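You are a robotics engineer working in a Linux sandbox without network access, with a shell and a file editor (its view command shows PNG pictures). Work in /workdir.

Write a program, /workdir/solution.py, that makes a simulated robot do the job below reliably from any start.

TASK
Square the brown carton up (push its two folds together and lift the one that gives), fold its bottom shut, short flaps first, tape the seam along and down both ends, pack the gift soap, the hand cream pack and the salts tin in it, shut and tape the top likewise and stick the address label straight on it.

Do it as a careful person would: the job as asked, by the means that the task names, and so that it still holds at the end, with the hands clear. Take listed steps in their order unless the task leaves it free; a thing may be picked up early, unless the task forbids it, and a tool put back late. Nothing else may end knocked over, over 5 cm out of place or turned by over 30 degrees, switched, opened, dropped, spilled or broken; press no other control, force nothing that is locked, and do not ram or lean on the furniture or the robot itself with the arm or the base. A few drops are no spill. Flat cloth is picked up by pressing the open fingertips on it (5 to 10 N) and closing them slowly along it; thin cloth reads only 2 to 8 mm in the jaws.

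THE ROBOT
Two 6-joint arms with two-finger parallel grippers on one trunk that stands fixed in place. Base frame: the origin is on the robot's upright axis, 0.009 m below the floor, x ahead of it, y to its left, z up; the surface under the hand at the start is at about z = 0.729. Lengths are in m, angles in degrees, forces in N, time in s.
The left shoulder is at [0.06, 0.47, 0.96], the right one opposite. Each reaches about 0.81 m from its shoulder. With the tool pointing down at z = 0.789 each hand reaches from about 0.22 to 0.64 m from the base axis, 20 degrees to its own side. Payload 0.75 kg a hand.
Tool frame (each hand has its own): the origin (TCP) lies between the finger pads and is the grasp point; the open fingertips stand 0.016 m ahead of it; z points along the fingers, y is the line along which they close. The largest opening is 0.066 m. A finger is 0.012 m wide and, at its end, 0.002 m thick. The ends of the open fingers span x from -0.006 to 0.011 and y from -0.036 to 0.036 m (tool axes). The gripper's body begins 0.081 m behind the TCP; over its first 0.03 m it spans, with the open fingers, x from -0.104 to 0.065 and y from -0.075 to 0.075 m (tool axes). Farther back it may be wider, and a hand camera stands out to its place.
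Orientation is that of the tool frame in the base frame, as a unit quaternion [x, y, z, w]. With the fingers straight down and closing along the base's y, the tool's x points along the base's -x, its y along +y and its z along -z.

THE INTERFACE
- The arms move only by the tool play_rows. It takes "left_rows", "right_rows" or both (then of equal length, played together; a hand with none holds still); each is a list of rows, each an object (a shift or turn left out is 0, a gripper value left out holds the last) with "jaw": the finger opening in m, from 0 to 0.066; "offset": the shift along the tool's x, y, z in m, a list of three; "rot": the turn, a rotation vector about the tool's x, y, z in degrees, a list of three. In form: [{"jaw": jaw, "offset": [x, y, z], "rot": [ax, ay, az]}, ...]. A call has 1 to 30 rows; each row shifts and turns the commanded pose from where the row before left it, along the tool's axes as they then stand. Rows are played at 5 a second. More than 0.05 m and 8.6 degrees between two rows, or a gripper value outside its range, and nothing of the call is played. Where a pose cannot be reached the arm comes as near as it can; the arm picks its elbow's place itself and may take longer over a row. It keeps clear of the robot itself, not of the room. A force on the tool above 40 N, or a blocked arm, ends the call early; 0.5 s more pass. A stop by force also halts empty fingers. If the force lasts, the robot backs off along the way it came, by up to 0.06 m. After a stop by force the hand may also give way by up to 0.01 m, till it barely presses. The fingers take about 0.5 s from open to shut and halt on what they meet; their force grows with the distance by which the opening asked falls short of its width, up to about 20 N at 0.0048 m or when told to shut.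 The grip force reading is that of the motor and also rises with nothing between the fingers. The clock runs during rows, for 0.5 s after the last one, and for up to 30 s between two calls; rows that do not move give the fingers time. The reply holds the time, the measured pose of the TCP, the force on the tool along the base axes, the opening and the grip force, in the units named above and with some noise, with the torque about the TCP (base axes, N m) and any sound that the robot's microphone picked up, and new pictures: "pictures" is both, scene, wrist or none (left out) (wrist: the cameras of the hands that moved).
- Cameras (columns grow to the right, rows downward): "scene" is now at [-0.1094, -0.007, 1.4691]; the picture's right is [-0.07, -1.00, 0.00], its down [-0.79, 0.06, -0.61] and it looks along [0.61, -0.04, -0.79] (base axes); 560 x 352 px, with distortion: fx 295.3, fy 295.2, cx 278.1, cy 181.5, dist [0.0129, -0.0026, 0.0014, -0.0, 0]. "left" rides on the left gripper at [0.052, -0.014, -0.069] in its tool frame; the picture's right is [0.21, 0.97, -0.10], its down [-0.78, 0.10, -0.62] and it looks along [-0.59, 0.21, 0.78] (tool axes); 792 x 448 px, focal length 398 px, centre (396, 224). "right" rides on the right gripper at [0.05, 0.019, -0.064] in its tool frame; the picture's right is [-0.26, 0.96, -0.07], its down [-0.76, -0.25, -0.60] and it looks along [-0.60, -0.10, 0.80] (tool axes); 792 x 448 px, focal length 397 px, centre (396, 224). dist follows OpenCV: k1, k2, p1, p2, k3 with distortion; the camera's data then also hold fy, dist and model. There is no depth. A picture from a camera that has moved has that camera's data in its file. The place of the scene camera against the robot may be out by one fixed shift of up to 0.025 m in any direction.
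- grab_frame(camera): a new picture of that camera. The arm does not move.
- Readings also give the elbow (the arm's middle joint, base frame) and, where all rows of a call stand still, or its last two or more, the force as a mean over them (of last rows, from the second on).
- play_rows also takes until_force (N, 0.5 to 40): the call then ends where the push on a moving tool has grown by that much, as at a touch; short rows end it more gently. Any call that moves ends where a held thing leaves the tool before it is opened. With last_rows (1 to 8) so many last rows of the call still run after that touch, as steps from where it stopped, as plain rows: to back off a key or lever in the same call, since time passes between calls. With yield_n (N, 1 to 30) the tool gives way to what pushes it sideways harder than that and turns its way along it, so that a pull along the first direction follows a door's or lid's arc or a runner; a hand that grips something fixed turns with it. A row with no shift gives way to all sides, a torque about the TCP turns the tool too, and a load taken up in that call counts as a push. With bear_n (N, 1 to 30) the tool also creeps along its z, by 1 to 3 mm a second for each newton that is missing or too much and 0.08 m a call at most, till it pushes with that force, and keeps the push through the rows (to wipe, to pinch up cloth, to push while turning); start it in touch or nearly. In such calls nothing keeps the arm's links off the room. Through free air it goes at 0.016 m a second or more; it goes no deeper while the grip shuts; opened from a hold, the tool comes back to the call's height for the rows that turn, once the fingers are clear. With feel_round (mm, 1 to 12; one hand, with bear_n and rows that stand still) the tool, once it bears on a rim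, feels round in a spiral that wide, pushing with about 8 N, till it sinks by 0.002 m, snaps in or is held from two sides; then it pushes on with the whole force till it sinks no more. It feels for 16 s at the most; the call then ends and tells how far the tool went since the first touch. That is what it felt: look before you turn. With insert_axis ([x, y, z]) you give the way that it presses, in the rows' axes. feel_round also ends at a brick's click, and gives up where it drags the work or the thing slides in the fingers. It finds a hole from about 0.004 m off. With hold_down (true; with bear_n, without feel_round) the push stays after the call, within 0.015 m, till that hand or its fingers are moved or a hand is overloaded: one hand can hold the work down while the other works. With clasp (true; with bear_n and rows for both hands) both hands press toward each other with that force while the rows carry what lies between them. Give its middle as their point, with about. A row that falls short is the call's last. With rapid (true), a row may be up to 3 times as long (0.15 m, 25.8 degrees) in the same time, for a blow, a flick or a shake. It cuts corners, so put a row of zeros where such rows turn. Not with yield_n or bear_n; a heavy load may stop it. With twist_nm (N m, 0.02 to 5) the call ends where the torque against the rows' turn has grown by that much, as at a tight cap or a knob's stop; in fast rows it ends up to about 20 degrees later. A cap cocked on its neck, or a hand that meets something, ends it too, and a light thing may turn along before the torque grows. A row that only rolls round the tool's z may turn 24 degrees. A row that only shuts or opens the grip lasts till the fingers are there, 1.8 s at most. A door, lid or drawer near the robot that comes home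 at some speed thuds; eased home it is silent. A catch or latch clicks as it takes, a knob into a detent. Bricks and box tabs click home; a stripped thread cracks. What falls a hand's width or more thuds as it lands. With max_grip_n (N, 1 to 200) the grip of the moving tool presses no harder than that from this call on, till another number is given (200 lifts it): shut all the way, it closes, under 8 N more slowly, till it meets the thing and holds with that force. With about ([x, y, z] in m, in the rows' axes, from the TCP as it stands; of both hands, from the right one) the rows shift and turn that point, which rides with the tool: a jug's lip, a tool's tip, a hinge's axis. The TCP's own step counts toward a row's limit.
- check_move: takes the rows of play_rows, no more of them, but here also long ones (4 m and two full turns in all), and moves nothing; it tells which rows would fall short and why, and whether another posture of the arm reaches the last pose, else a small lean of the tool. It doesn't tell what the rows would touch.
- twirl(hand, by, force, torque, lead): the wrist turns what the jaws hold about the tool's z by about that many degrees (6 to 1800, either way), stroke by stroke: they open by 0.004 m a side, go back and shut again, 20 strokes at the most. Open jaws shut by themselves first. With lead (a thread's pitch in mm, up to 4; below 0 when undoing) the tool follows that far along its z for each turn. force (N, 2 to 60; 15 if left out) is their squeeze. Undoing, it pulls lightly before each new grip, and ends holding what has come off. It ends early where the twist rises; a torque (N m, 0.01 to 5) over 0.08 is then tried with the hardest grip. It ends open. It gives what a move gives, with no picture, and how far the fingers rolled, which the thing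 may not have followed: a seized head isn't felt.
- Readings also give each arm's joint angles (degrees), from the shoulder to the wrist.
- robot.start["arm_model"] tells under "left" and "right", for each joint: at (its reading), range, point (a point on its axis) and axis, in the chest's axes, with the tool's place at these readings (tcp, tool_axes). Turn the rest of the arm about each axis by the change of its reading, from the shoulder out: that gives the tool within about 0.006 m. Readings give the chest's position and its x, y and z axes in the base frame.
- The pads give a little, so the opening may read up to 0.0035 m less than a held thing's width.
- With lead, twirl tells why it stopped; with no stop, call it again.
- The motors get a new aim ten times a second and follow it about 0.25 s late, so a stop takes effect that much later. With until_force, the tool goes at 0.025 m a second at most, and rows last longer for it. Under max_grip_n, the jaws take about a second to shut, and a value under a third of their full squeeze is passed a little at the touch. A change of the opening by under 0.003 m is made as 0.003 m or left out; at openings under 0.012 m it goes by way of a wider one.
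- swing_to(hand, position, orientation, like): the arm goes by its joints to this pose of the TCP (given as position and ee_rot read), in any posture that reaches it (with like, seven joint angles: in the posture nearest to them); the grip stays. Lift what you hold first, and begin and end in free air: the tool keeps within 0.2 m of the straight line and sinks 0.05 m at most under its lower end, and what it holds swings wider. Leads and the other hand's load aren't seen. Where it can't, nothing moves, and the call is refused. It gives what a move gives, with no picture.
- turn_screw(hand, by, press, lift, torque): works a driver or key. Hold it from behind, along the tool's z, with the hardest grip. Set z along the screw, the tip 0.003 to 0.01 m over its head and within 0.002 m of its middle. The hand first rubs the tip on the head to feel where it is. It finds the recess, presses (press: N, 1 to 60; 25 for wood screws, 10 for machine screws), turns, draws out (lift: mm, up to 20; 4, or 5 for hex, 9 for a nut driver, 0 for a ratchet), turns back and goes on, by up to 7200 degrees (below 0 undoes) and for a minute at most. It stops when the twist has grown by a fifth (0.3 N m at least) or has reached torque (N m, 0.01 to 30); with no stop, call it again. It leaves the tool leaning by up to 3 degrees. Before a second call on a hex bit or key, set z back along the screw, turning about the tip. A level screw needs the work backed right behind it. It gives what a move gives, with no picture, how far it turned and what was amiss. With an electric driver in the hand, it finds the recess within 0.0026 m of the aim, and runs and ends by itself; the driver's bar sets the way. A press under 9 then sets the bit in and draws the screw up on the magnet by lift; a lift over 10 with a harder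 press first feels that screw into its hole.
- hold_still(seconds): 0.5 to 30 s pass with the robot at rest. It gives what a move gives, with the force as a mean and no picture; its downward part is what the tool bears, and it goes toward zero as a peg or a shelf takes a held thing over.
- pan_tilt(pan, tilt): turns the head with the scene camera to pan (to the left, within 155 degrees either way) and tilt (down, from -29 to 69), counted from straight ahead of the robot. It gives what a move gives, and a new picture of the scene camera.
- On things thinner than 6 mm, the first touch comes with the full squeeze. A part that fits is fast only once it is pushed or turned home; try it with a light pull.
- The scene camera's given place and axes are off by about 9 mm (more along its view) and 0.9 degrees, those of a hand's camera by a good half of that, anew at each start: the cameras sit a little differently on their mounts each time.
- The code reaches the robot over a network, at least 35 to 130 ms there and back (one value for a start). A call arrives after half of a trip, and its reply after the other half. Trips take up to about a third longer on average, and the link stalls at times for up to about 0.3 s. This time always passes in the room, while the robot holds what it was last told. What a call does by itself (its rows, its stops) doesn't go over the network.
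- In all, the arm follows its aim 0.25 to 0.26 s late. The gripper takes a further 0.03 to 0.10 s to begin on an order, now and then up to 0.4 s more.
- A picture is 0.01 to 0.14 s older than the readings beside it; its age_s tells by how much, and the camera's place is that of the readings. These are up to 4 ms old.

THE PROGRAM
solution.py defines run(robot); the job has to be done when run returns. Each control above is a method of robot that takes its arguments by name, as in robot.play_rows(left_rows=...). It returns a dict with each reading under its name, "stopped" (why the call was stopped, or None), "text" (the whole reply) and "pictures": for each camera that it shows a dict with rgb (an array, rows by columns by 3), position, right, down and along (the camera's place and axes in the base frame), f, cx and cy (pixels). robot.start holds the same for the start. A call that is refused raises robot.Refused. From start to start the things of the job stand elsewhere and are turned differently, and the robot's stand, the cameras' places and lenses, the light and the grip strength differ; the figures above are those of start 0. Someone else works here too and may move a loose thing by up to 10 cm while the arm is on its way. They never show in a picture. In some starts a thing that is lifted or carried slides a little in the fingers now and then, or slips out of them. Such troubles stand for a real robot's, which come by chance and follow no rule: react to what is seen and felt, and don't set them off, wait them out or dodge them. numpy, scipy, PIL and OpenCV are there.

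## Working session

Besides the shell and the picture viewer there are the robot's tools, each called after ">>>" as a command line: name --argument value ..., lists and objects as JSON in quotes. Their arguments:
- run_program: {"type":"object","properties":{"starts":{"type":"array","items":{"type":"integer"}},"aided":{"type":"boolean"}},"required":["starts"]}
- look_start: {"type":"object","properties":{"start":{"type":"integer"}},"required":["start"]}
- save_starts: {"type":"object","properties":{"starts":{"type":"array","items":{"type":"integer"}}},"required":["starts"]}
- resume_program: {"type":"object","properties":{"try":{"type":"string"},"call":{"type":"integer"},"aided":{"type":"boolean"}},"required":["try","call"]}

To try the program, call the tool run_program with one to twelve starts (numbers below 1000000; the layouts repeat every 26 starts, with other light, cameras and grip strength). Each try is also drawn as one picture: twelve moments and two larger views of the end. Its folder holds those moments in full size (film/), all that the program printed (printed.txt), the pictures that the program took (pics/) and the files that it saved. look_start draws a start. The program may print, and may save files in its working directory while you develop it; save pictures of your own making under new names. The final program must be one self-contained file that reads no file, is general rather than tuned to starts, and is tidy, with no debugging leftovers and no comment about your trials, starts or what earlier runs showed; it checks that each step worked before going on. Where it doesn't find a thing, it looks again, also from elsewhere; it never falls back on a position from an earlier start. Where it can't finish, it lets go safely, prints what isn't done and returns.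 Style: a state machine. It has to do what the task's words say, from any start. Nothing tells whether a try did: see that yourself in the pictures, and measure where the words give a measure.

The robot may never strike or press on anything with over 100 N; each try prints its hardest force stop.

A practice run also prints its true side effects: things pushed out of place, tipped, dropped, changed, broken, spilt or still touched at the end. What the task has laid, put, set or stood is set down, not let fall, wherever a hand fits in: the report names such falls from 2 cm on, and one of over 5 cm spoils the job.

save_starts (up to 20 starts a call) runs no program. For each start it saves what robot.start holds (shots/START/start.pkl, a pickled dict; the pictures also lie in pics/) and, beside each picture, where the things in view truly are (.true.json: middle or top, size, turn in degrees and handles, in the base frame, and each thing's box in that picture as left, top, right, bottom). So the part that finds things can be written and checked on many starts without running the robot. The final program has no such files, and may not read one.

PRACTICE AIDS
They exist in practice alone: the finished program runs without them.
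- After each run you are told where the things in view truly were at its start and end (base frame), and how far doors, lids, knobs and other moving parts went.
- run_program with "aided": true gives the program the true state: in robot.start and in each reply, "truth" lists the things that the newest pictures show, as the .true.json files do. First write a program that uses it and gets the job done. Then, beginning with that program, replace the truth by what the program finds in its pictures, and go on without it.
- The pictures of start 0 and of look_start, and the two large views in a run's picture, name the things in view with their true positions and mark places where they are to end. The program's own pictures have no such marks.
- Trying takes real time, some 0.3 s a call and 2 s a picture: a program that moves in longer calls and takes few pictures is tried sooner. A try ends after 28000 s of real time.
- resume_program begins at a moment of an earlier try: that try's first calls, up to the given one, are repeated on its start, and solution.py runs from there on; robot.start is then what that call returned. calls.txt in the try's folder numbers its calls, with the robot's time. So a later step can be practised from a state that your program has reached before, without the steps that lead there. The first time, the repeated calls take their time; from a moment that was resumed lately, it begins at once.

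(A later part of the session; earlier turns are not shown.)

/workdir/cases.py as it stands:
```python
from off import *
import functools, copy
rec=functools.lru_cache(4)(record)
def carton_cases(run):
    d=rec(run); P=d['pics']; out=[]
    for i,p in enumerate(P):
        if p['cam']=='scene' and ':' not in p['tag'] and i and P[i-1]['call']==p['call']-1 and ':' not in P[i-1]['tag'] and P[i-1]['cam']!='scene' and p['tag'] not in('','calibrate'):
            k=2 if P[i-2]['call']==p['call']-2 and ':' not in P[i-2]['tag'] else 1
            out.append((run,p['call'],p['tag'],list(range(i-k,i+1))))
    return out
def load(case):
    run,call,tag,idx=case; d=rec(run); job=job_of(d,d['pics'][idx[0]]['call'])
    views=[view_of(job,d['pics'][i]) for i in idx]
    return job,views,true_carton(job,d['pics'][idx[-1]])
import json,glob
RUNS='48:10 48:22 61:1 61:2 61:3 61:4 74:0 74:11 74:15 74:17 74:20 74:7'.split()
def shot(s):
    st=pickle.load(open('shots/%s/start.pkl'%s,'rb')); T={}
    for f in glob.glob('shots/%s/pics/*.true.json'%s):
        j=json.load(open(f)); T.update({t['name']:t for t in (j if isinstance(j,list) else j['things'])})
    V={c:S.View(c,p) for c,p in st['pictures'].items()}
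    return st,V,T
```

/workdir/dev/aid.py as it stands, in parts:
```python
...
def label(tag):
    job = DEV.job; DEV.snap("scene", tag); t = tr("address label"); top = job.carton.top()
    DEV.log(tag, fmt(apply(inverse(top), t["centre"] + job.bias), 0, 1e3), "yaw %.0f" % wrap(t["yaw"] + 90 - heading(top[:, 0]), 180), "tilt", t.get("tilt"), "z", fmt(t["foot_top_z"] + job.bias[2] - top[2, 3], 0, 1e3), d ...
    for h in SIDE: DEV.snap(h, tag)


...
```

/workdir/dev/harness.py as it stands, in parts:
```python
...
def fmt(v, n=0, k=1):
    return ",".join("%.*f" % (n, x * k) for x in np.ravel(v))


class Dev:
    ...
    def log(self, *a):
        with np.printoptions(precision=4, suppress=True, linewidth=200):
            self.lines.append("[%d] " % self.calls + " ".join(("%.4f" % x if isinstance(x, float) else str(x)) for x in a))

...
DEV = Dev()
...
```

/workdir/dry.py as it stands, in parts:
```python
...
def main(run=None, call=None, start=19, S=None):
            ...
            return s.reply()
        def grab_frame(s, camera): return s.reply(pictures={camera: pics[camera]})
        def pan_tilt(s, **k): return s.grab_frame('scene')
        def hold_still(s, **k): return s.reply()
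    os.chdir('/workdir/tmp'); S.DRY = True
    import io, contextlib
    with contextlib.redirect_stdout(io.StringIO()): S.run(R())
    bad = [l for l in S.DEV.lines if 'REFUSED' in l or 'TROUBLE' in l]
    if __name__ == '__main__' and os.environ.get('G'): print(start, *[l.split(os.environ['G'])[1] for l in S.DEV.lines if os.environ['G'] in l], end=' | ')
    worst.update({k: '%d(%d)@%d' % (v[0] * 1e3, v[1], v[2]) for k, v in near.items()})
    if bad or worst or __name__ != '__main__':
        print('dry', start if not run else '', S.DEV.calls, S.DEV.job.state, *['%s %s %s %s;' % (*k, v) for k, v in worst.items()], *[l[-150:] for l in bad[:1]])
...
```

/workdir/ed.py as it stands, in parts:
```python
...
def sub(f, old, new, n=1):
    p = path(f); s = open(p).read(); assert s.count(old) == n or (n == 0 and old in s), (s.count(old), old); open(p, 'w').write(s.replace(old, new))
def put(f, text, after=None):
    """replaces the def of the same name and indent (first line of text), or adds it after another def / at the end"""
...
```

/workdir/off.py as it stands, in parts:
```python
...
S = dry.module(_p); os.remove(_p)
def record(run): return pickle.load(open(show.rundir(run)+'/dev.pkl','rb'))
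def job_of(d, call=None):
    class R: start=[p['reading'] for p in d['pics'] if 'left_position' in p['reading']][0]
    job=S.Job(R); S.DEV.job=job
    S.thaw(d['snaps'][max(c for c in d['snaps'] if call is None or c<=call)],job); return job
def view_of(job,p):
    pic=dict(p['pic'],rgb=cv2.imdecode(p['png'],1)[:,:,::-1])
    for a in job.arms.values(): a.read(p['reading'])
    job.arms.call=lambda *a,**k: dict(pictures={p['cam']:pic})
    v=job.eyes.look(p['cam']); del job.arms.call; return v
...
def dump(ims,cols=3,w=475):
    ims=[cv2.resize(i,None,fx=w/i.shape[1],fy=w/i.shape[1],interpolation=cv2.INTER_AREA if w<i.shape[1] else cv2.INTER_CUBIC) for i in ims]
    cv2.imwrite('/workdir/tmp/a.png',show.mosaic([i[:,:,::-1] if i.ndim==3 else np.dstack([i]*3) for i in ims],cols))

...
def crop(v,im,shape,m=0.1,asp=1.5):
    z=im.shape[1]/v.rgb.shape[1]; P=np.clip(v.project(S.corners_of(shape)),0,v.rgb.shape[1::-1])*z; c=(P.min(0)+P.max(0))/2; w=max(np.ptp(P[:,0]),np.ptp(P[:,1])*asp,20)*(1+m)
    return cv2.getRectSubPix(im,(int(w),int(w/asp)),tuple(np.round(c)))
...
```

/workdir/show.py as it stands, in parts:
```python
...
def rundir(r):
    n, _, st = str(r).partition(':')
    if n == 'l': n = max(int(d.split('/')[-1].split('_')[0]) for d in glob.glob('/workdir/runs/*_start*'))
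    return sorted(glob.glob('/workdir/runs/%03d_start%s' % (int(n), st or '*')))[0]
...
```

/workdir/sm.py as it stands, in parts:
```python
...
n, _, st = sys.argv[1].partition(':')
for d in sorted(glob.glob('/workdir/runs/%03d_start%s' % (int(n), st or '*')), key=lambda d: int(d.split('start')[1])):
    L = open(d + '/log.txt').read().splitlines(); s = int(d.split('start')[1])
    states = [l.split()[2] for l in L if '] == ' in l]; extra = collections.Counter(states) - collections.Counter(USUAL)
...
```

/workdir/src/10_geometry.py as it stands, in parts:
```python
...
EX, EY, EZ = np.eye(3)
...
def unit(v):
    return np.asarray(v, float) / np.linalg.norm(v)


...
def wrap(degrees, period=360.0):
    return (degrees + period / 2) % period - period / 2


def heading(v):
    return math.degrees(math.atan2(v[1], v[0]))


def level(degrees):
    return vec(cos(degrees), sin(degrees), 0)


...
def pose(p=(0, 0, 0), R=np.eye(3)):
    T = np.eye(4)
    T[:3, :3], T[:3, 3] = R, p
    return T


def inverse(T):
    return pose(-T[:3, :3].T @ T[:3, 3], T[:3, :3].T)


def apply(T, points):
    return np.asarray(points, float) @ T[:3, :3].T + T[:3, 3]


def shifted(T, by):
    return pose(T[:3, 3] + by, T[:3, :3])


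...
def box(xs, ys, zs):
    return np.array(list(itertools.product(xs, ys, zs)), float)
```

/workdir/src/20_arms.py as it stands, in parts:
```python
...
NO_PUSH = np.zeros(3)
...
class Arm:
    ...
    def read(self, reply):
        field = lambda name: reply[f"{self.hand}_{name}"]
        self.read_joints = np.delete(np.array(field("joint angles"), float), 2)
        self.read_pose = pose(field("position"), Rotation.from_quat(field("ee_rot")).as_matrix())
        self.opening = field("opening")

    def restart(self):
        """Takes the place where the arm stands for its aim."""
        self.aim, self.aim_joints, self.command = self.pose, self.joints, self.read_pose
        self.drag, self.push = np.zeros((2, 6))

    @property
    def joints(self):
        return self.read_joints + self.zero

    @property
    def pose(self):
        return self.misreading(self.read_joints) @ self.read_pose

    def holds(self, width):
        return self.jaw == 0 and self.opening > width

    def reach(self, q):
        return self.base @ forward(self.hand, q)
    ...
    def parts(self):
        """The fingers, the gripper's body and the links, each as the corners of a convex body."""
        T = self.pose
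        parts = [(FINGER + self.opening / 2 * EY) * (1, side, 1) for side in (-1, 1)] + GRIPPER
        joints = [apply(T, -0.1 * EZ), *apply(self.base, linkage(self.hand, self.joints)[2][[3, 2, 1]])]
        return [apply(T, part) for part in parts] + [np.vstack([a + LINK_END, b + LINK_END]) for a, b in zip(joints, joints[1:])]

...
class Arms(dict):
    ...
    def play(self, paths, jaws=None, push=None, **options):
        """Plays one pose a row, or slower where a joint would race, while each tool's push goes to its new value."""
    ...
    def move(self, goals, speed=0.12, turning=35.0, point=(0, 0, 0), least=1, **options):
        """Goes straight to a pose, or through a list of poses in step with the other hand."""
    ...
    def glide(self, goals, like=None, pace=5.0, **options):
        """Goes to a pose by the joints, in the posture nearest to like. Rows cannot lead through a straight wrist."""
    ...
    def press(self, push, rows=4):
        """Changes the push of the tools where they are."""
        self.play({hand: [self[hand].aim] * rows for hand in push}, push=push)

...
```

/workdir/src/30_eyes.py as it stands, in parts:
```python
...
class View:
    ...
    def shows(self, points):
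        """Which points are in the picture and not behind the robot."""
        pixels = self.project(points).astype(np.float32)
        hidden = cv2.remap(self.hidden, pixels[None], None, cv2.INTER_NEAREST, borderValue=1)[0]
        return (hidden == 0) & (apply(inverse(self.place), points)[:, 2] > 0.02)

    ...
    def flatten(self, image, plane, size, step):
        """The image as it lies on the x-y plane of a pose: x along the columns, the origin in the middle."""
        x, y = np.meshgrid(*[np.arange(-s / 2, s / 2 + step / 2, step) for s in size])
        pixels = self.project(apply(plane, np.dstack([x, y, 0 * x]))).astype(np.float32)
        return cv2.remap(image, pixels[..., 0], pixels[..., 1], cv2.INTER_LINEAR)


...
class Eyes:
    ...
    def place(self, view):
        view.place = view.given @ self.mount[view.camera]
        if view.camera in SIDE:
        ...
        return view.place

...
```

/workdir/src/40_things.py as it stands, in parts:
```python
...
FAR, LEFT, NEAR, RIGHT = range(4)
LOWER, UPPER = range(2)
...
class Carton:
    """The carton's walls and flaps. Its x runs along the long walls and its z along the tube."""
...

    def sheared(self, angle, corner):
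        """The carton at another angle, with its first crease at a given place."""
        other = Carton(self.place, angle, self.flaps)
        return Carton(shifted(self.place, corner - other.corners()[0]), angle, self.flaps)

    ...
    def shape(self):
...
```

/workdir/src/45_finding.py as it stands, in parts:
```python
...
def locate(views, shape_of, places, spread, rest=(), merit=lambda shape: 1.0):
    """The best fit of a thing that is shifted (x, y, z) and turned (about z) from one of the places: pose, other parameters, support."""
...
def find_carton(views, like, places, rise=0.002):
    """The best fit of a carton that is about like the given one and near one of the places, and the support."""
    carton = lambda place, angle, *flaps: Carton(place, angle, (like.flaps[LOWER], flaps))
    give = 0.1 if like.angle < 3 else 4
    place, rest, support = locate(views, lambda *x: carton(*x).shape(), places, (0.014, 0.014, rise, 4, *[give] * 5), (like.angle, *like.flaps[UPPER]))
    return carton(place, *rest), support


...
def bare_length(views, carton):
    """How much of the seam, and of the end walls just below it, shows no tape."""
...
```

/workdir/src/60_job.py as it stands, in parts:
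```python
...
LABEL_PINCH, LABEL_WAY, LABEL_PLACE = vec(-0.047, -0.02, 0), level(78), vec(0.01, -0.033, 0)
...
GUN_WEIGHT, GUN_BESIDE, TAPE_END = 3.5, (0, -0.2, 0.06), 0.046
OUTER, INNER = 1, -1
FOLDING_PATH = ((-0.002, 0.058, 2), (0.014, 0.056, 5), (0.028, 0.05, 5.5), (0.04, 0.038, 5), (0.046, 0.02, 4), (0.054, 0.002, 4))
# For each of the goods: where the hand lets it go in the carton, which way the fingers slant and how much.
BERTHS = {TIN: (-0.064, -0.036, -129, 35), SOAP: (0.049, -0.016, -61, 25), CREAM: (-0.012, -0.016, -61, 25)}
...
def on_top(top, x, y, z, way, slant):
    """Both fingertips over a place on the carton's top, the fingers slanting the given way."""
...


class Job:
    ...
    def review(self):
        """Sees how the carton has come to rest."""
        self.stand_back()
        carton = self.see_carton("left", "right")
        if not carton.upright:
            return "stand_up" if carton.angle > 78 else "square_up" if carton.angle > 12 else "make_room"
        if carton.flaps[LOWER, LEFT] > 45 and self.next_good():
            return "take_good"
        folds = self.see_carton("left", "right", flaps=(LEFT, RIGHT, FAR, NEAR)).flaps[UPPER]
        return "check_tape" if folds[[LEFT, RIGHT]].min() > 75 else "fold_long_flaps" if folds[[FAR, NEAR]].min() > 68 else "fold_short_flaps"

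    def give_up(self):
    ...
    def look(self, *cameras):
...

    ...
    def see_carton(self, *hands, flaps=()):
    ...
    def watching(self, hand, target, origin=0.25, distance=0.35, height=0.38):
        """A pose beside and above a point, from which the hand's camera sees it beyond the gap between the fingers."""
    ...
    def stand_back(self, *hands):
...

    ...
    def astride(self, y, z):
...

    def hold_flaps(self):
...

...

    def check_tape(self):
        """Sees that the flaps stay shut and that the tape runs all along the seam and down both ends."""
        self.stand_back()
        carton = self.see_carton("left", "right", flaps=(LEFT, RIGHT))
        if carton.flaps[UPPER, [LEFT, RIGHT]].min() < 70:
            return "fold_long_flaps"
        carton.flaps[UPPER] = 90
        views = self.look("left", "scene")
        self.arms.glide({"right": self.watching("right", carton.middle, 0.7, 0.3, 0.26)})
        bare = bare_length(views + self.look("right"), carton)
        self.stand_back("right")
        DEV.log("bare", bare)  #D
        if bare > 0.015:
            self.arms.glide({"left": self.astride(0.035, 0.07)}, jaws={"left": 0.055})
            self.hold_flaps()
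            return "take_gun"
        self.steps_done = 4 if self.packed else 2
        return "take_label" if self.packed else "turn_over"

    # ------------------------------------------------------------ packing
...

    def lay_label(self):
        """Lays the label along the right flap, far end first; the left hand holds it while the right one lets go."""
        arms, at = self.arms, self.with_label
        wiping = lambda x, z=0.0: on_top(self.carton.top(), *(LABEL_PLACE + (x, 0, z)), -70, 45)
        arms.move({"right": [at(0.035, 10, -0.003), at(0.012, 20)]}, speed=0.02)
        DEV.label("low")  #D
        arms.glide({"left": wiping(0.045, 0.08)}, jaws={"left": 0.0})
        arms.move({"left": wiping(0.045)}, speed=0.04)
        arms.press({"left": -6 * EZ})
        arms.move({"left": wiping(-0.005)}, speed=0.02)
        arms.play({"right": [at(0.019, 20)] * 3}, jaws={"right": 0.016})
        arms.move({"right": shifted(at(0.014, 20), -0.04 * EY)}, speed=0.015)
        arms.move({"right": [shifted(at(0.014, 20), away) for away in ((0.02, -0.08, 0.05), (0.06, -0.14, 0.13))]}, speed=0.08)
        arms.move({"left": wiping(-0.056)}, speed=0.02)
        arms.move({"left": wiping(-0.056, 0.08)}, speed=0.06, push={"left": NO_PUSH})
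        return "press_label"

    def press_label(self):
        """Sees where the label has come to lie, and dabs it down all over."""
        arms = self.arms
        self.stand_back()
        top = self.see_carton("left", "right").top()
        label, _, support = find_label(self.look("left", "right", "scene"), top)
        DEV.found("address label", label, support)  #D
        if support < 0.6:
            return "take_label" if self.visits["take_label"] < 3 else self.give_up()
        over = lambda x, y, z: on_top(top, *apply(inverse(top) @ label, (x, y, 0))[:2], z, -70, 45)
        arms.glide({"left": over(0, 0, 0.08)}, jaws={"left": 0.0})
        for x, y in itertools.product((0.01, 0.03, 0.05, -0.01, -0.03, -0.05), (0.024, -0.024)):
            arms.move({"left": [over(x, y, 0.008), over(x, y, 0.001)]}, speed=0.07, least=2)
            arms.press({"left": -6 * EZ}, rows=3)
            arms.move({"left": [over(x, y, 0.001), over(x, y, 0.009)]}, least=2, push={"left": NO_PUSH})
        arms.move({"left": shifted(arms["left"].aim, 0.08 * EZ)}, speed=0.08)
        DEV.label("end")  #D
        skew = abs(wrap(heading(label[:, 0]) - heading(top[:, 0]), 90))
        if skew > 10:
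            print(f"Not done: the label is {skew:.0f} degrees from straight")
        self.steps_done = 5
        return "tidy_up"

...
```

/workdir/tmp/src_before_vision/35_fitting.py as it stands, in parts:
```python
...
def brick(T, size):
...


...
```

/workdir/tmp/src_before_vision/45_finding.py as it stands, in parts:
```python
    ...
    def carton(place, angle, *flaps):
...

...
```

```bash
cd /workdir && cat > vd.py <<'E'
"""vd.py RUN[:start]: per start one row: bottom tape unrolled, top tape unrolled, final top (label)"""
from off import *
import glob, multiprocessing
def unrolled(V, C, step=.00125):
    top=C.top(); parts=[]
    for P,sz in ((top@S.pose((-.1135,0,-.04),S.turn(S.EY,-90)),.08),(top,.2275),(top@S.pose((.1135,0,-.04),S.turn(S.EY,90)),.08)):
        G=S.apply(P,S.box(np.linspace(-sz/2,sz/2,5),(-.05,0,.05),[0]))
        def q(v):
            d=v.place[:3,3]-P[:3,3]; return max(0,S.unit(d)@P[:3,2])*v.shows(G).mean()**3/np.linalg.norm(d)
        v=max(V,key=q); parts+= [v.flatten(v.rgb,P,(sz,.16),step)[::-1]]; parts.append(0*parts[-1][:,:1])
    return np.hstack(parts)
def row(dn):
    d=pickle.load(open(dn+'/dev.pkl','rb')); L=open(dn+'/log.txt').read().splitlines(); out=[]
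    calls=[int(l[1:l.index(']')]) for l in L if '] bare' in l]
    turn=[int(l[1:l.index(']')]) for l in L if '== turn_over' in l]+[1e9]
    for cs in ([c for c in calls if c<=turn[0]],[c for c in calls if c>turn[0]]):
        if cs:
            job=job_of(d,cs[-1]); out.append(unrolled([view_of(job,p) for p in d['pics'] if cs[-1]-8<=p['call']<=cs[-1]],job.carton))
    job=job_of(d); P=d['pics'][-8:]; V=[view_of(job,p) for p in P if p['call']>P[-1]['call']-9]
    C=S.find_carton(V,job.carton,[job.carton.place])[0]
    out.append(unrolled(V,C)[:,:313])
    im=np.zeros((130,950,3),np.uint8); r=np.hstack(out); im[:r.shape[0],:r.shape[1]]=r[:130,:950]
    cv2.putText(im,dn.split('start')[1],(2,14),0,.5,(0,255,0),1); return im
if __name__=='__main__':
    D=[]
    for a in sys.argv[1:]:
        n,_,st=a.partition(':'); D+=sorted(glob.glob('/workdir/runs/%03d_start%s'%(int(n),st or '*')),key=lambda d:int(d.split('start')[1]))
    cv2.imwrite('/workdir/tmp/a.png',np.vstack(multiprocessing.Pool(2).map(row,D))[:,:,::-1])
E
./py vd.py 77; ./lg 77:0 130 | sed -n '/take_label/,$p' | grep -v " [lr] p "
```

```text
745 == take_label t=1040
748 found ape board -4,-0,-1 -0 0.78 
757 up 197,-394,78 yaw 22 tilt 33 z 49,108 394,-15,781 y-25 
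759 == bring_label t=1061
762 seen 394,-20,781 y-26 t0 a88 FLNR 90,89,90,92 err 1,-0,-1 -1,0,2 0.62
766 hover 4,-37,37 yaw 4 tilt 29 z 10,63 394,-15,781 y-25 
768 == lay_label t=1074
770 low 9,-33,10 yaw 2 tilt 3 z 1,18 394,-15,781 y-25 
781 == press_label t=1103
786 seen 361,6,780 y-27 t0 a88 FLNR 90,95,92,91 err 2,1,-3 -1,0,5 0.65
789 found ess label 1,1,-2 -0 0.87 
828 end -8,-8,3 yaw -3 tilt 0 z 2,3 361,41,781 y-31 t
830 == tidy_up t=1179
```

View /workdir/tmp/a.png

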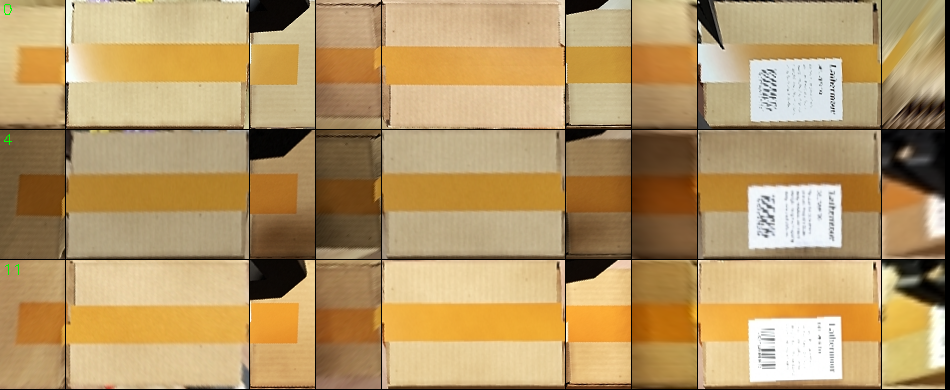

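```bash
cd /workdir && ./py - <<'E'
from off import *
d=record('77:11'); job=job_of(d,80)
t=d['pics'][-1]['truth']['carton leaflet']; print(t)
best=[]
for p in d['pics']:
    if p['cam']!='scene' and p['call']>3 and p['call']<420:
        v=view_of(job,p); c=np.array(t['centre']); 
        P=c+np.outer([-.15,0,.15],S.level(t['yaw']))
        if v.shows(P).all(): best.append((np.linalg.norm(v.place[:3,3]-c),p['call'],v))
best.sort(key=lambda b:b[0]); print([(round(b[0],2),b[1]) for b in best[:6]])
T=S.pose(t['centre'],S.turn(S.EZ,t['yaw'])@S.turn(S.EX,65))
dump([best[0][2].flatten(best[0][2].rgb,T,(.46,.34),.0005)[::-1]],1,920)
E
```

```text
{'name': 'carton leaflet', 'centre': [0.702, 0.411, 0.85], 'size': [0.42, 0.193, 0.265], 'yaw': -86.0, 'tilt': 0, 'foot_top_z': [0.717, 0.982]}
[(np.float64(0.63), 263), (np.float64(0.63), 260), (np.float64(0.63), 254), (np.float64(0.64), 257), (np.float64(0.64), 251), (np.float64(0.64), 266)]
```

View /workdir/tmp/a.png

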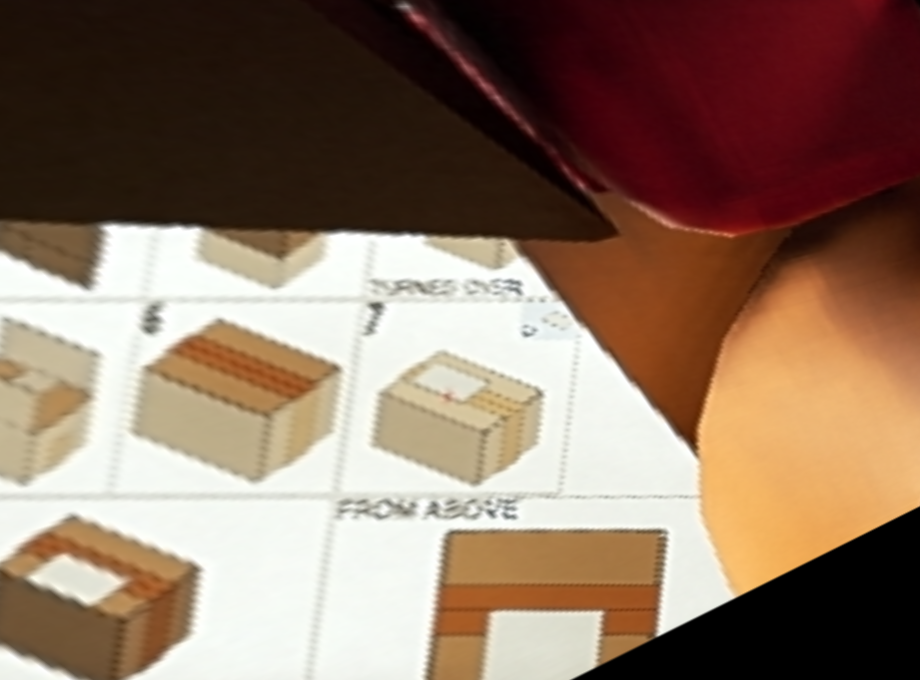

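```bash
cd /workdir && ./py - <<'E'
from off import *
ims=[]
for r in ('77:4','77:11','77:0'):
    d=record(r); job=job_of(d); L=open(show.rundir(r)+'/log.txt').read().splitlines()
    c=[int(l[1:l.index(']')]) for l in L if 'found ess label' in l][0]
    job=job_of(d,c); top=job.carton.top()
    for p in d['pics']:
        if c-2<=p['call']<=c-1:
            v=view_of(job,p); ims.append(crop(v,v.rgb,[S.brick(top,(.23,.15,.06))],0.0))
    c=[int(l[1:l.index(']')]) for l in L if '] taped' in l][-1]
    p=[p for p in d['pics'] if p['call']<c and p['cam']=='right'][-1]; job=job_of(d,c); top=job.carton.top()
    v=view_of(job,p); ims.append(crop(v,v.rgb,[S.brick(top@S.pose((-.11,0,-.02)),(.06,.09,.09))],0.0))
dump(ims,3,400)
E
```

```text
(no output)
```

View /workdir/tmp/a.png

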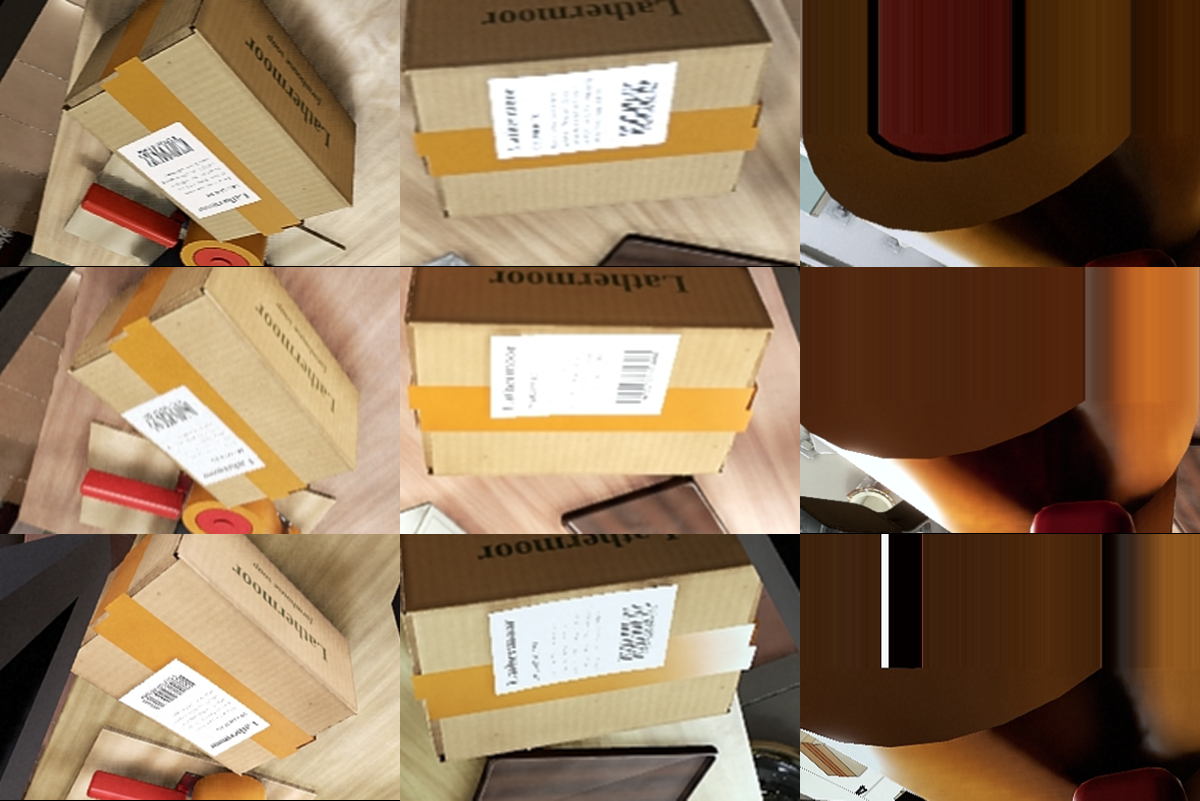

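```bash
cd /workdir && ./py - <<'E'
from off import *
ims=[]
for r in ('77:4','77:11','77:0'):
    d=record(r); last=None
    for p in d['pics'][-14:]:
        t=p['truth']['address label']; f=p['truth']['brown carton back top flap']
        s=(t['centre'],t['size'],t['tilt'],t['foot_top_z'],f.get('foot_top_z'))
        if s!=last: print(r,p['call'],*s)
        last=s
    job=job_of(d); top=job.carton.top()
    for p in d['pics'][-2:]:
        v=view_of(job,p); ims.append(crop(v,v.rgb,[S.brick(S.pose(t['centre']+job.bias,top[:3,:3]),(.14,.1,.02))],0.0))
print(t)
dump(ims[:4],2,480)
E
```

```text
77:4 779 [0.377, -0.03, 0.857] [0.076, 0.114, 0.0] 29 [0.83, 0.883] None
77:4 782 [0.384, -0.029, 0.83] [0.076, 0.114, 0.0] 4 [0.821, 0.839] None
77:4 796 [0.383, -0.028, 0.823] [0.076, 0.114, 0.0] 2 [0.821, 0.824] None
77:11 750 [0.387, -0.051, 0.857] [0.076, 0.114, 0.0] 28 [0.831, 0.884] None
77:11 753 [0.392, -0.048, 0.829] [0.076, 0.114, 0.0] 2 [0.821, 0.837] None
77:11 767 [0.379, -0.039, 0.823] [0.076, 0.114, 0.0] 0 [0.822, 0.824] None
77:11 811 [0.379, -0.039, 0.822] [0.076, 0.114, 0.0] 0 [0.822, 0.823] None
77:0 767 [0.383, -0.05, 0.869] [0.076, 0.114, 0.0] 29 [0.843, 0.895] None
77:0 768 [0.383, -0.05, 0.869] [0.076, 0.114, 0.0] 28 [0.843, 0.895] None
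77:0 770 [0.389, -0.049, 0.842] [0.076, 0.114, 0.0] 3 [0.833, 0.85] None
77:0 784 [0.354, -0.024, 0.835] [0.076, 0.114, 0.0] 0 [0.833, 0.836] None
77:0 828 [0.352, 0.007, 0.834] [0.076, 0.114, 0.0] 0 [0.833, 0.834] None
{'name': 'address label', 'centre': [0.352, 0.007, 0.834], 'size': [0.076, 0.114, 0.0], 'yaw': -120.0, 'tilt': 0, 'foot_top_z': [0.833, 0.834]}
```

View /workdir/tmp/a.png

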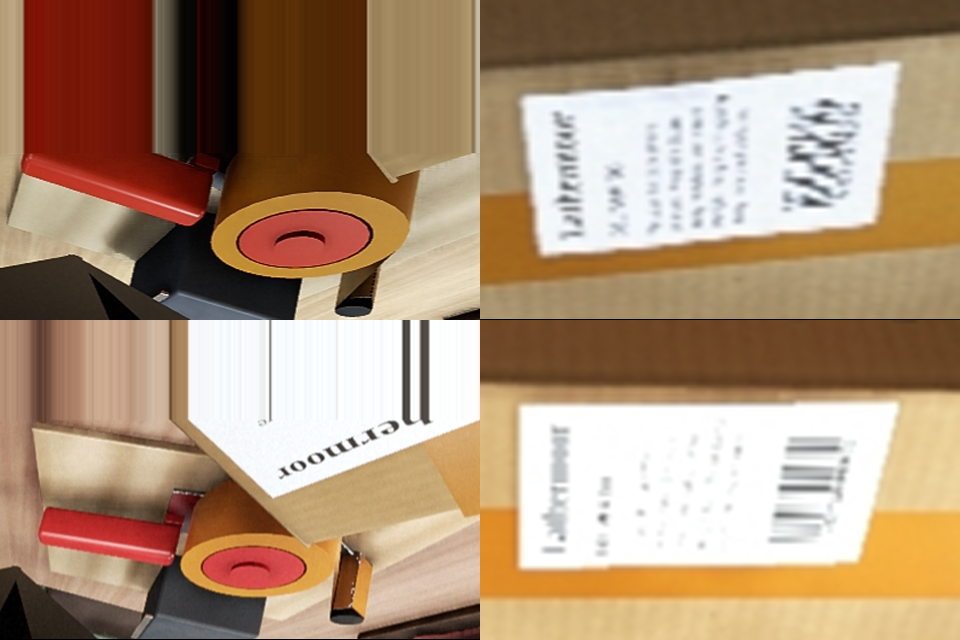

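```bash
cd /workdir && cat ed.py | head -40; ./py - <<'E'
from ed import *
put(60,'''    def dab(self, x, y):
        """Lifts the left fingertips and presses them on another place of the carton's top."""
        arms, over = self.arms, lambda z: on_top(self.carton.top(), x, y, z, -70, 45)
        arms.press({"left": NO_PUSH}, rows=2)
        arms.move({"left": [shifted(arms["left"].aim, 0.01 * EZ), over(0.012), over(0.002)]}, speed=0.06, least=2)
        arms.press({"left": -6 * EZ}, rows=3)
''','bring_label')
put(60,'''    def lay_label(self):
        """Lays the label along the right flap, far end first; the left hand holds it while the right one lets go."""
        arms, at = self.arms, self.with_label
        arms.move({"right": [at(0.035, 10, -0.003), at(0.012, 20)]}, speed=0.02)
        DEV.label("low")  #D
        arms.glide({"left": on_top(self.carton.top(), *(LABEL_PLACE + (0.045, 0, 0.07)), -70, 45)}, jaws={"left": 0.0})
        for x in (0.045, 0.02, -0.005):
            self.dab(LABEL_PLACE[0] + x, LABEL_PLACE[1])
        DEV.label("held")  #D
        arms.play({"right": [at(0.019, 20)] * 3}, jaws={"right": 0.016})
        arms.move({"right": shifted(at(0.014, 20), -0.04 * EY)}, speed=0.015)
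        arms.move({"right": [shifted(at(0.014, 20), away) for away in ((0.02, -0.08, 0.05), (0.06, -0.14, 0.13))]}, speed=0.08)
        arms.move({"left": shifted(arms["left"].aim, 0.08 * EZ)}, speed=0.06, push={"left": NO_PUSH})
        DEV.label("laid")  #D
        return "press_label"
''')
sub(60,'''        over = lambda x, y, z: on_top(top, *apply(inverse(top) @ label, (x, y, 0))[:2], z, -70, 45)
        arms.glide({"left": over(0, 0, 0.08)}, jaws={"left": 0.0})
        for x, y in itertools.product((0.01, 0.03, 0.05, -0.01, -0.03, -0.05), (0.024, -0.024)):
            arms.move({"left": [over(x, y, 0.008), over(x, y, 0.001)]}, speed=0.07, least=2)
            arms.press({"left": -6 * EZ}, rows=3)
            arms.move({"left": [over(x, y, 0.001), over(x, y, 0.009)]}, least=2, push={"left": NO_PUSH})
        arms.move({"left": shifted(arms["left"].aim, 0.08 * EZ)}, speed=0.08)
        DEV.label("end")  #D
        skew = abs(wrap(heading(label[:, 0]) - heading(top[:, 0]), 90))
''','''        label = inverse(top) @ label
        arms.glide({"left": on_top(top, *label[:2, 3], 0.07, -70, 45)}, jaws={"left": 0.0})
        for x in (0.05, 0.03, 0.01, -0.01, -0.03, -0.05):
            for y in (0.024, -0.024):
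                self.dab(*apply(label, (x, y, 0))[:2])
            self.see_carton("right")
        arms.move({"left": shifted(arms["left"].aim, 0.08 * EZ)}, speed=0.06, push={"left": NO_PUSH})
        DEV.label("end")  #D
        skew = abs(wrap(heading(label[:, 0]), 90))
''')
E
./mk.py -r 77:0 lay_label aid --dry
```

```text
"""helpers for editing src: put(file, 'def name', text) replaces a def/class block; sub(file, old, new)"""
import re, glob
def path(f): return glob.glob('/workdir/src/%s*' % f)[0] if str(f)[0].isdigit() else '/workdir/' + f
def sub(f, old, new, n=1):
    p = path(f); s = open(p).read(); assert s.count(old) == n or (n == 0 and old in s), (s.count(old), old); open(p, 'w').write(s.replace(old, new))
def put(f, text, after=None):
    """replaces the def of the same name and indent (first line of text), or adds it after another def / at the end"""
    p = path(f); L = open(p).read().split('\n'); text = text.strip('\n')
    m = re.search(r'^( *)(def|class) (\w+)', text, re.M); ind = m.group(1)
    def span(name):
        for i, l in enumerate(L):
            if re.match(r'%s(def|class) %s\b' % (ind, name), l):
                j = i + 1
                while j < len(L) and (not L[j].strip() or L[j].startswith(ind + ' ')): j += 1
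                while not L[j - 1].strip(): j -= 1
                while L[i - 1].startswith(ind + '@'): i -= 1
                return i, j
    s = span(m.group(3)); gap = [''] * (1 if ind else 2)
    if s: L[s[0]:s[1]] = text.split('\n')
    elif after: j = span(after)[1]; L[j:j] = gap + text.split('\n')
    else:
        while not L[-1].strip(): L.pop()
        L += gap + text.split('\n') + ['']
    open(p, 'w').write('\n'.join(L))
def puts(f, text, after=None):
    ind = re.search(r'^( *)(def|class) ', text, re.M).group(1)
    for part in re.split(r'\n\n+(?=%s(?:def|class|@)\b)' % ind, text.strip('\n')):
        put(f, part, after); after = re.search(r'(?:def|class) (\w+)', part).group(1)
def drop(f, name, ind='    '):
    put(f, '%sdef %s(): @@DROP' % (ind, name)); p = path(f); s = open(p).read()
    open(p, 'w').write(re.sub(r'\n\n+ *def \w+\(\): @@DROP', '', s))
resume runs/077_start0 768
dry  827 None
```

>>> resume_program --try "runs/077_start0" --call 768 --aided true

```text
start 0: the program ran to its end; ended at 1186 s after 86 calls; force stops 0; side effects: none; picture: runs/078_start0/film.png
truly, at the start (base frame, m): brown carton middle [0.458, 0.033, 0.73], turned -91.0 degrees; gift soap middle [0.401, 0.359, 0.749], turned 91.0 degrees; brown carton inside top [0.413, 0.034, 0.807], turned -91.0 degrees; hand cream pack middle [0.465, 0.311, 0.751], turned 53.0 degrees; salts tin middle [0.511, 0.267, 0.757], turned 169.0 degrees; address label middle [0.424, -0.449, 0.812], turned -96.0 degrees; order tray middle [0.467, 0.329, 0.735], turned -131.0 degrees; brown carton back bottom flap middle [0.367, -0.115, 0.74], turned to 0.0 degrees (shut 90.0, open 0.0); brown carton front bottom flap middle [0.369, 0.035, 0.73], turned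 to 0.0 degrees (shut 90.0, open 0.0); brown carton back wall middle [0.456, -0.117, 0.74], turned to 178.0 degrees (shut 90.0, open 0.0); brown carton left bottom flap middle [0.374, 0.07, 0.737], turned to 0.0 degrees (shut 90.0, open 0.0); brown carton left wall middle [0.459, 0.068, 0.737], turned to 2.0 degrees (shut 90.0, open 0.0); brown carton back top flap middle [0.544, -0.118, 0.74], turned to 0.0 degrees (shut 90.0, open 0.0); brown carton front top flap middle [0.547, 0.032, 0.73], turned to 0.0 degrees (shut 90.0, open 0.0); brown carton left top flap middle [0.544, 0.067, 0.737], turned to 0.0 degrees (shut 90.0, open 0.0); carton leaflet middle [0.759, 0.266, 0.861], turned -96.0 degrees
truly, at the end (base frame, m): brown carton middle [0.423, 0.06, 0.781], turned -25.0 degrees; address label middle [0.387, -0.046, 0.834], turned -115.0 degrees; brown carton left top flap middle [0.327, 0.022, 0.828], turned to 89.9 degrees (shut 90.0, open 0.0); red tape gun middle [0.438, -0.305, 0.766], turned -4.0 degrees; brown carton front top flap middle [0.407, 0.025, 0.832], turned to 90.2 degrees (shut 90.0, open 0.0); brown carton back top flap middle [0.38, -0.048, 0.832], turned to 90.2 degrees (shut 90.0, open 0.0); brown carton left wall middle [0.292, 0.037, 0.781], turned to 87.4 degrees (shut 90.0, open 0.0); brown carton back wall middle [0.363, -0.082, 0.781], turned to 92.6 degrees (shut 90.0, open 0.0); tape board middle [0.426, -0.379, 0.733], turned -96.0 degrees; label feeder middle [0.45, -0.452, 0.774], turned -96.0 degrees; order tray middle [0.467, 0.329, 0.735], turned -131.0 degrees; brown carton right top flap middle [0.459, -0.044, 0.828], turned to 89.9 degrees (shut 90.0, open 0.0); brown carton right wall middle [0.494, -0.059, 0.781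], turned to 87.4 degrees (shut 90.0, open 0.0)
truly, parts that move: brown carton back bottom flap turns from 90 (shut) to 0 (open) degrees: 0 at the start, -8.7 to 90.3 on the way, 90 at the end; brown carton front bottom flap turns from 90 (shut) to 0 (open) degrees: 0 at the start, 0 to 90.3 on the way, 90 at the end; brown carton back wall turns from 90 (shut) to 0 (open) degrees: 178 at the start, 45 to 178 on the way, 92.6 at the end; brown carton left bottom flap turns from 90 (shut) to 0 (open) degrees: 0 at the start, 0 to 145.1 on the way, 89.7 at the end; brown carton left wall turns from 90 (shut) to 0 (open) degrees: 2 at the start, 2 to 135 on the way, 87.4 at the end; brown carton back top flap turns from 90 (shut) to 0 (open) degrees: 0 at the start, -1.7 to 90.3 on the way, 90.2 at the end; brown carton front top flap turns from 90 (shut) to 0 (open) degrees: 0 at the start, -0.1 to 90.3 on the way, 90.2 at the end; brown carton left top flap turns from 90 (shut) to 0 (open) degrees: 0 at the start, 0 to 125.2 on the way, 89.9 at the end
```

```bash
cd /workdir; ./lg l 130
```

```text
768 == lay_label t=1074
770 low 9,-33,10 yaw 1 tilt 3 z 1,18 394,-15,781 y-25 
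783 held 10,-34,9 yaw 1 tilt 0 z 1,17 394,-15,781 y-25 
790 laid 8,-33,2 yaw 1 tilt 0 z 1,4 394,-13,781 y-26 
792 == press_label t=1107
797 seen 394,-18,780 y-26 t0 a87 FLNR 90,86,91,93 err 1,0,-3 -1,0,5 0.64
800 found ess label 0,0,-0 -1 0.89 
809 seen 394,-19,780 y-26 t0 a88 FLNR 91,83,92,86 err 1,0,-2 -0,1,7 0.73
817 seen 394,-17,780 y-26 t0 a88 FLNR 90,77,94,86 err 1,0,-2 -0,0,13 0.71
825 seen 393,-16,781 y-26 t0 a87 FLNR 90,78,96,87 err 0,0,-2 -1,0,13 0.73
833 seen 393,-16,780 y-26 t0 a87 FLNR 90,78,96,87 err 0,0,-2 -0,-0,13 0.72
841 seen 393,-16,781 y-26 t0 a87 FLNR 90,78,95,87 err 0,-0,-1 -1,-0,12 0.73
849 seen 392,-17,781 y-26 t0 a87 FLNR 91,78,96,87 err 0,-1,-1 -1,-0,12 0.75
851 end 9,-33,2 yaw 1 tilt 0 z 1,2 393,-11,781 y-25 
853 == tidy_up t=1182
```

```bash
cd /workdir && ./py - <<'E'
from ed import *
sub(45,'''    give = 0.1 if like.angle < 3 else 4
    place, rest, support = locate(views, lambda *x: carton(*x).shape(), places, (0.014, 0.014, rise, 4, *[give] * 5), (like.angle, *like.flaps[UPPER]))
''','''    give = 0.1 if like.angle < 3 else 4
    spread = 0.014, 0.014, rise, 4, give, *[0.1 if like.shut else give] * 4
    place, rest, support = locate(views, lambda *x: carton(*x).shape(), places, spread, (like.angle, *like.flaps[UPPER]))
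''')
sub(40,'''    def sheared(self''','''    @property
    def shut(self):
        return self.flaps[UPPER, [LEFT, RIGHT]].min() > 65

    def sheared(self''')
put(60,'''    def check_tape(self):
        """Sees that the tape runs all along the seam and down both ends, and holds the flaps shut."""
        self.stand_back()
        self.maybe = [Carton(self.carton.place, self.carton.angle, (self.carton.flaps[LOWER], SPRUNG_BACK))]
        carton = self.see_carton("left", "right")
        if not carton.shut:
            return "fold_long_flaps"
        views = self.look("left", "scene")
        self.arms.glide({"right": self.watching("right", carton.middle, 0.7, 0.3, 0.26)})
        bare = bare_length(views + self.look("right"), carton)
        self.stand_back("right")
        DEV.log("bare", bare)  #D
        if bare > 0.015:
            self.arms.glide({"left": self.astride(0.035, 0.07)}, jaws={"left": 0.055})
            self.hold_flaps()
            return "take_gun"
        self.steps_done = 4 if self.packed else 2
        return "take_label" if self.packed else "turn_over"
''')
sub(60,'''        folds = self.see_carton("left", "right", flaps=(LEFT, RIGHT, FAR, NEAR)).flaps[UPPER]
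        return "check_tape" if folds[[LEFT, RIGHT]].min() > 75 else "fold_long_flaps" if folds[[FAR, NEAR]].min() > 68 else "fold_short_flaps"
''','''        carton = self.see_carton("left", "right", flaps=(LEFT, RIGHT, FAR, NEAR))
        if carton.shut:
            carton.flaps[UPPER] = 90
            return "check_tape"
        return "fold_long_flaps" if carton.flaps[UPPER, [FAR, NEAR]].min() > 68 else "fold_short_flaps"
''')
sub(60,'''OUTER, INNER = 1, -1
''','''OUTER, INNER = 1, -1
SPRUNG_BACK = 90, 50, 90, 50
''')
E
./py - <<'E'
from cases import *
for r in ('77:4','77:11','77:0'):
  d=rec(r)
  for c in carton_cases(r):
    if c[2]=='check_tape' and len(c[3])==3:
        job,V,T=load(c); O=S.Carton(T.place,T.angle,(T.flaps[0],S.SPRUNG_BACK))
        print(r,*['%s %.2f |'%(S.fmt(C.flaps[1]),s) for C,s in (S.find_carton(V,L,[T.place]) for L in (T,O))])
E
./mk.py aid && ./py dry.py 1 23 | cut -c1-200
```

```text
77:4 90,90,92,90 0.66 | 91,50,90,53 0.62 |
77:4 90,90,92,90 0.70 | 88,52,90,53 0.58 |
77:4 90,90,90,90 0.61 | 89,54,90,49 0.57 |
77:4 90,90,90,90 0.72 | 91,61,92,47 0.65 |
77:11 90,90,91,90 0.59 | 90,48,90,53 0.53 |
77:11 90,90,91,90 0.62 | 89,49,88,49 0.53 |
77:11 90,90,90,90 0.61 | 88,57,89,49 0.55 |
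77:11 90,90,90,90 0.66 | 89,59,90,50 0.59 |
77:0 90,90,93,90 0.58 | 89,47,88,52 0.54 |
77:0 90,90,92,90 0.64 | 92,47,88,46 0.52 |
77:0 90,90,90,90 0.60 | 91,57,88,49 0.55 |
77:0 90,90,90,90 0.63 | 88,59,88,50 0.55 |
dry 23 418 None stand_up r platform 5(2)@35; take_label r platform -6(4)@342; tidy_up r gun -11(1)@412;
```

```bash
cd /workdir && ./py - <<'E'
from ed import *
put(60,'''    def check_tape(self):
        """Sees that the tape runs all along the seam and down both ends."""
        self.stand_back()
        carton = self.see_carton("left", "right")
        views = self.look("left", "scene")
        self.arms.glide({"right": self.watching("right", carton.middle, 0.7, 0.3, 0.26)})
        bare = bare_length(views + self.look("right"), carton)
        self.stand_back("right")
        DEV.log("bare", bare)  #D
        if bare < 0.015:
            self.steps_done = 4 if self.packed else 2
            return "take_label" if self.packed else "turn_over"
        if not self.see_carton("left", "right", flaps=(LEFT, RIGHT)).shut:
            return "fold_long_flaps"
        self.carton = carton
        self.arms.glide({"left": self.astride(0.035, 0.07)}, jaws={"left": 0.055})
        self.hold_flaps()
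        return "take_gun"
''')
sub(60,'''SPRUNG_BACK = 90, 50, 90, 50
''','')
E
./mk.py aid && ./py dry.py 1 23 | cut -c1-200
```

```text
dry 23 418 None stand_up r platform 5(2)@35; take_label r platform -6(4)@342; tidy_up r gun -11(1)@412;
```

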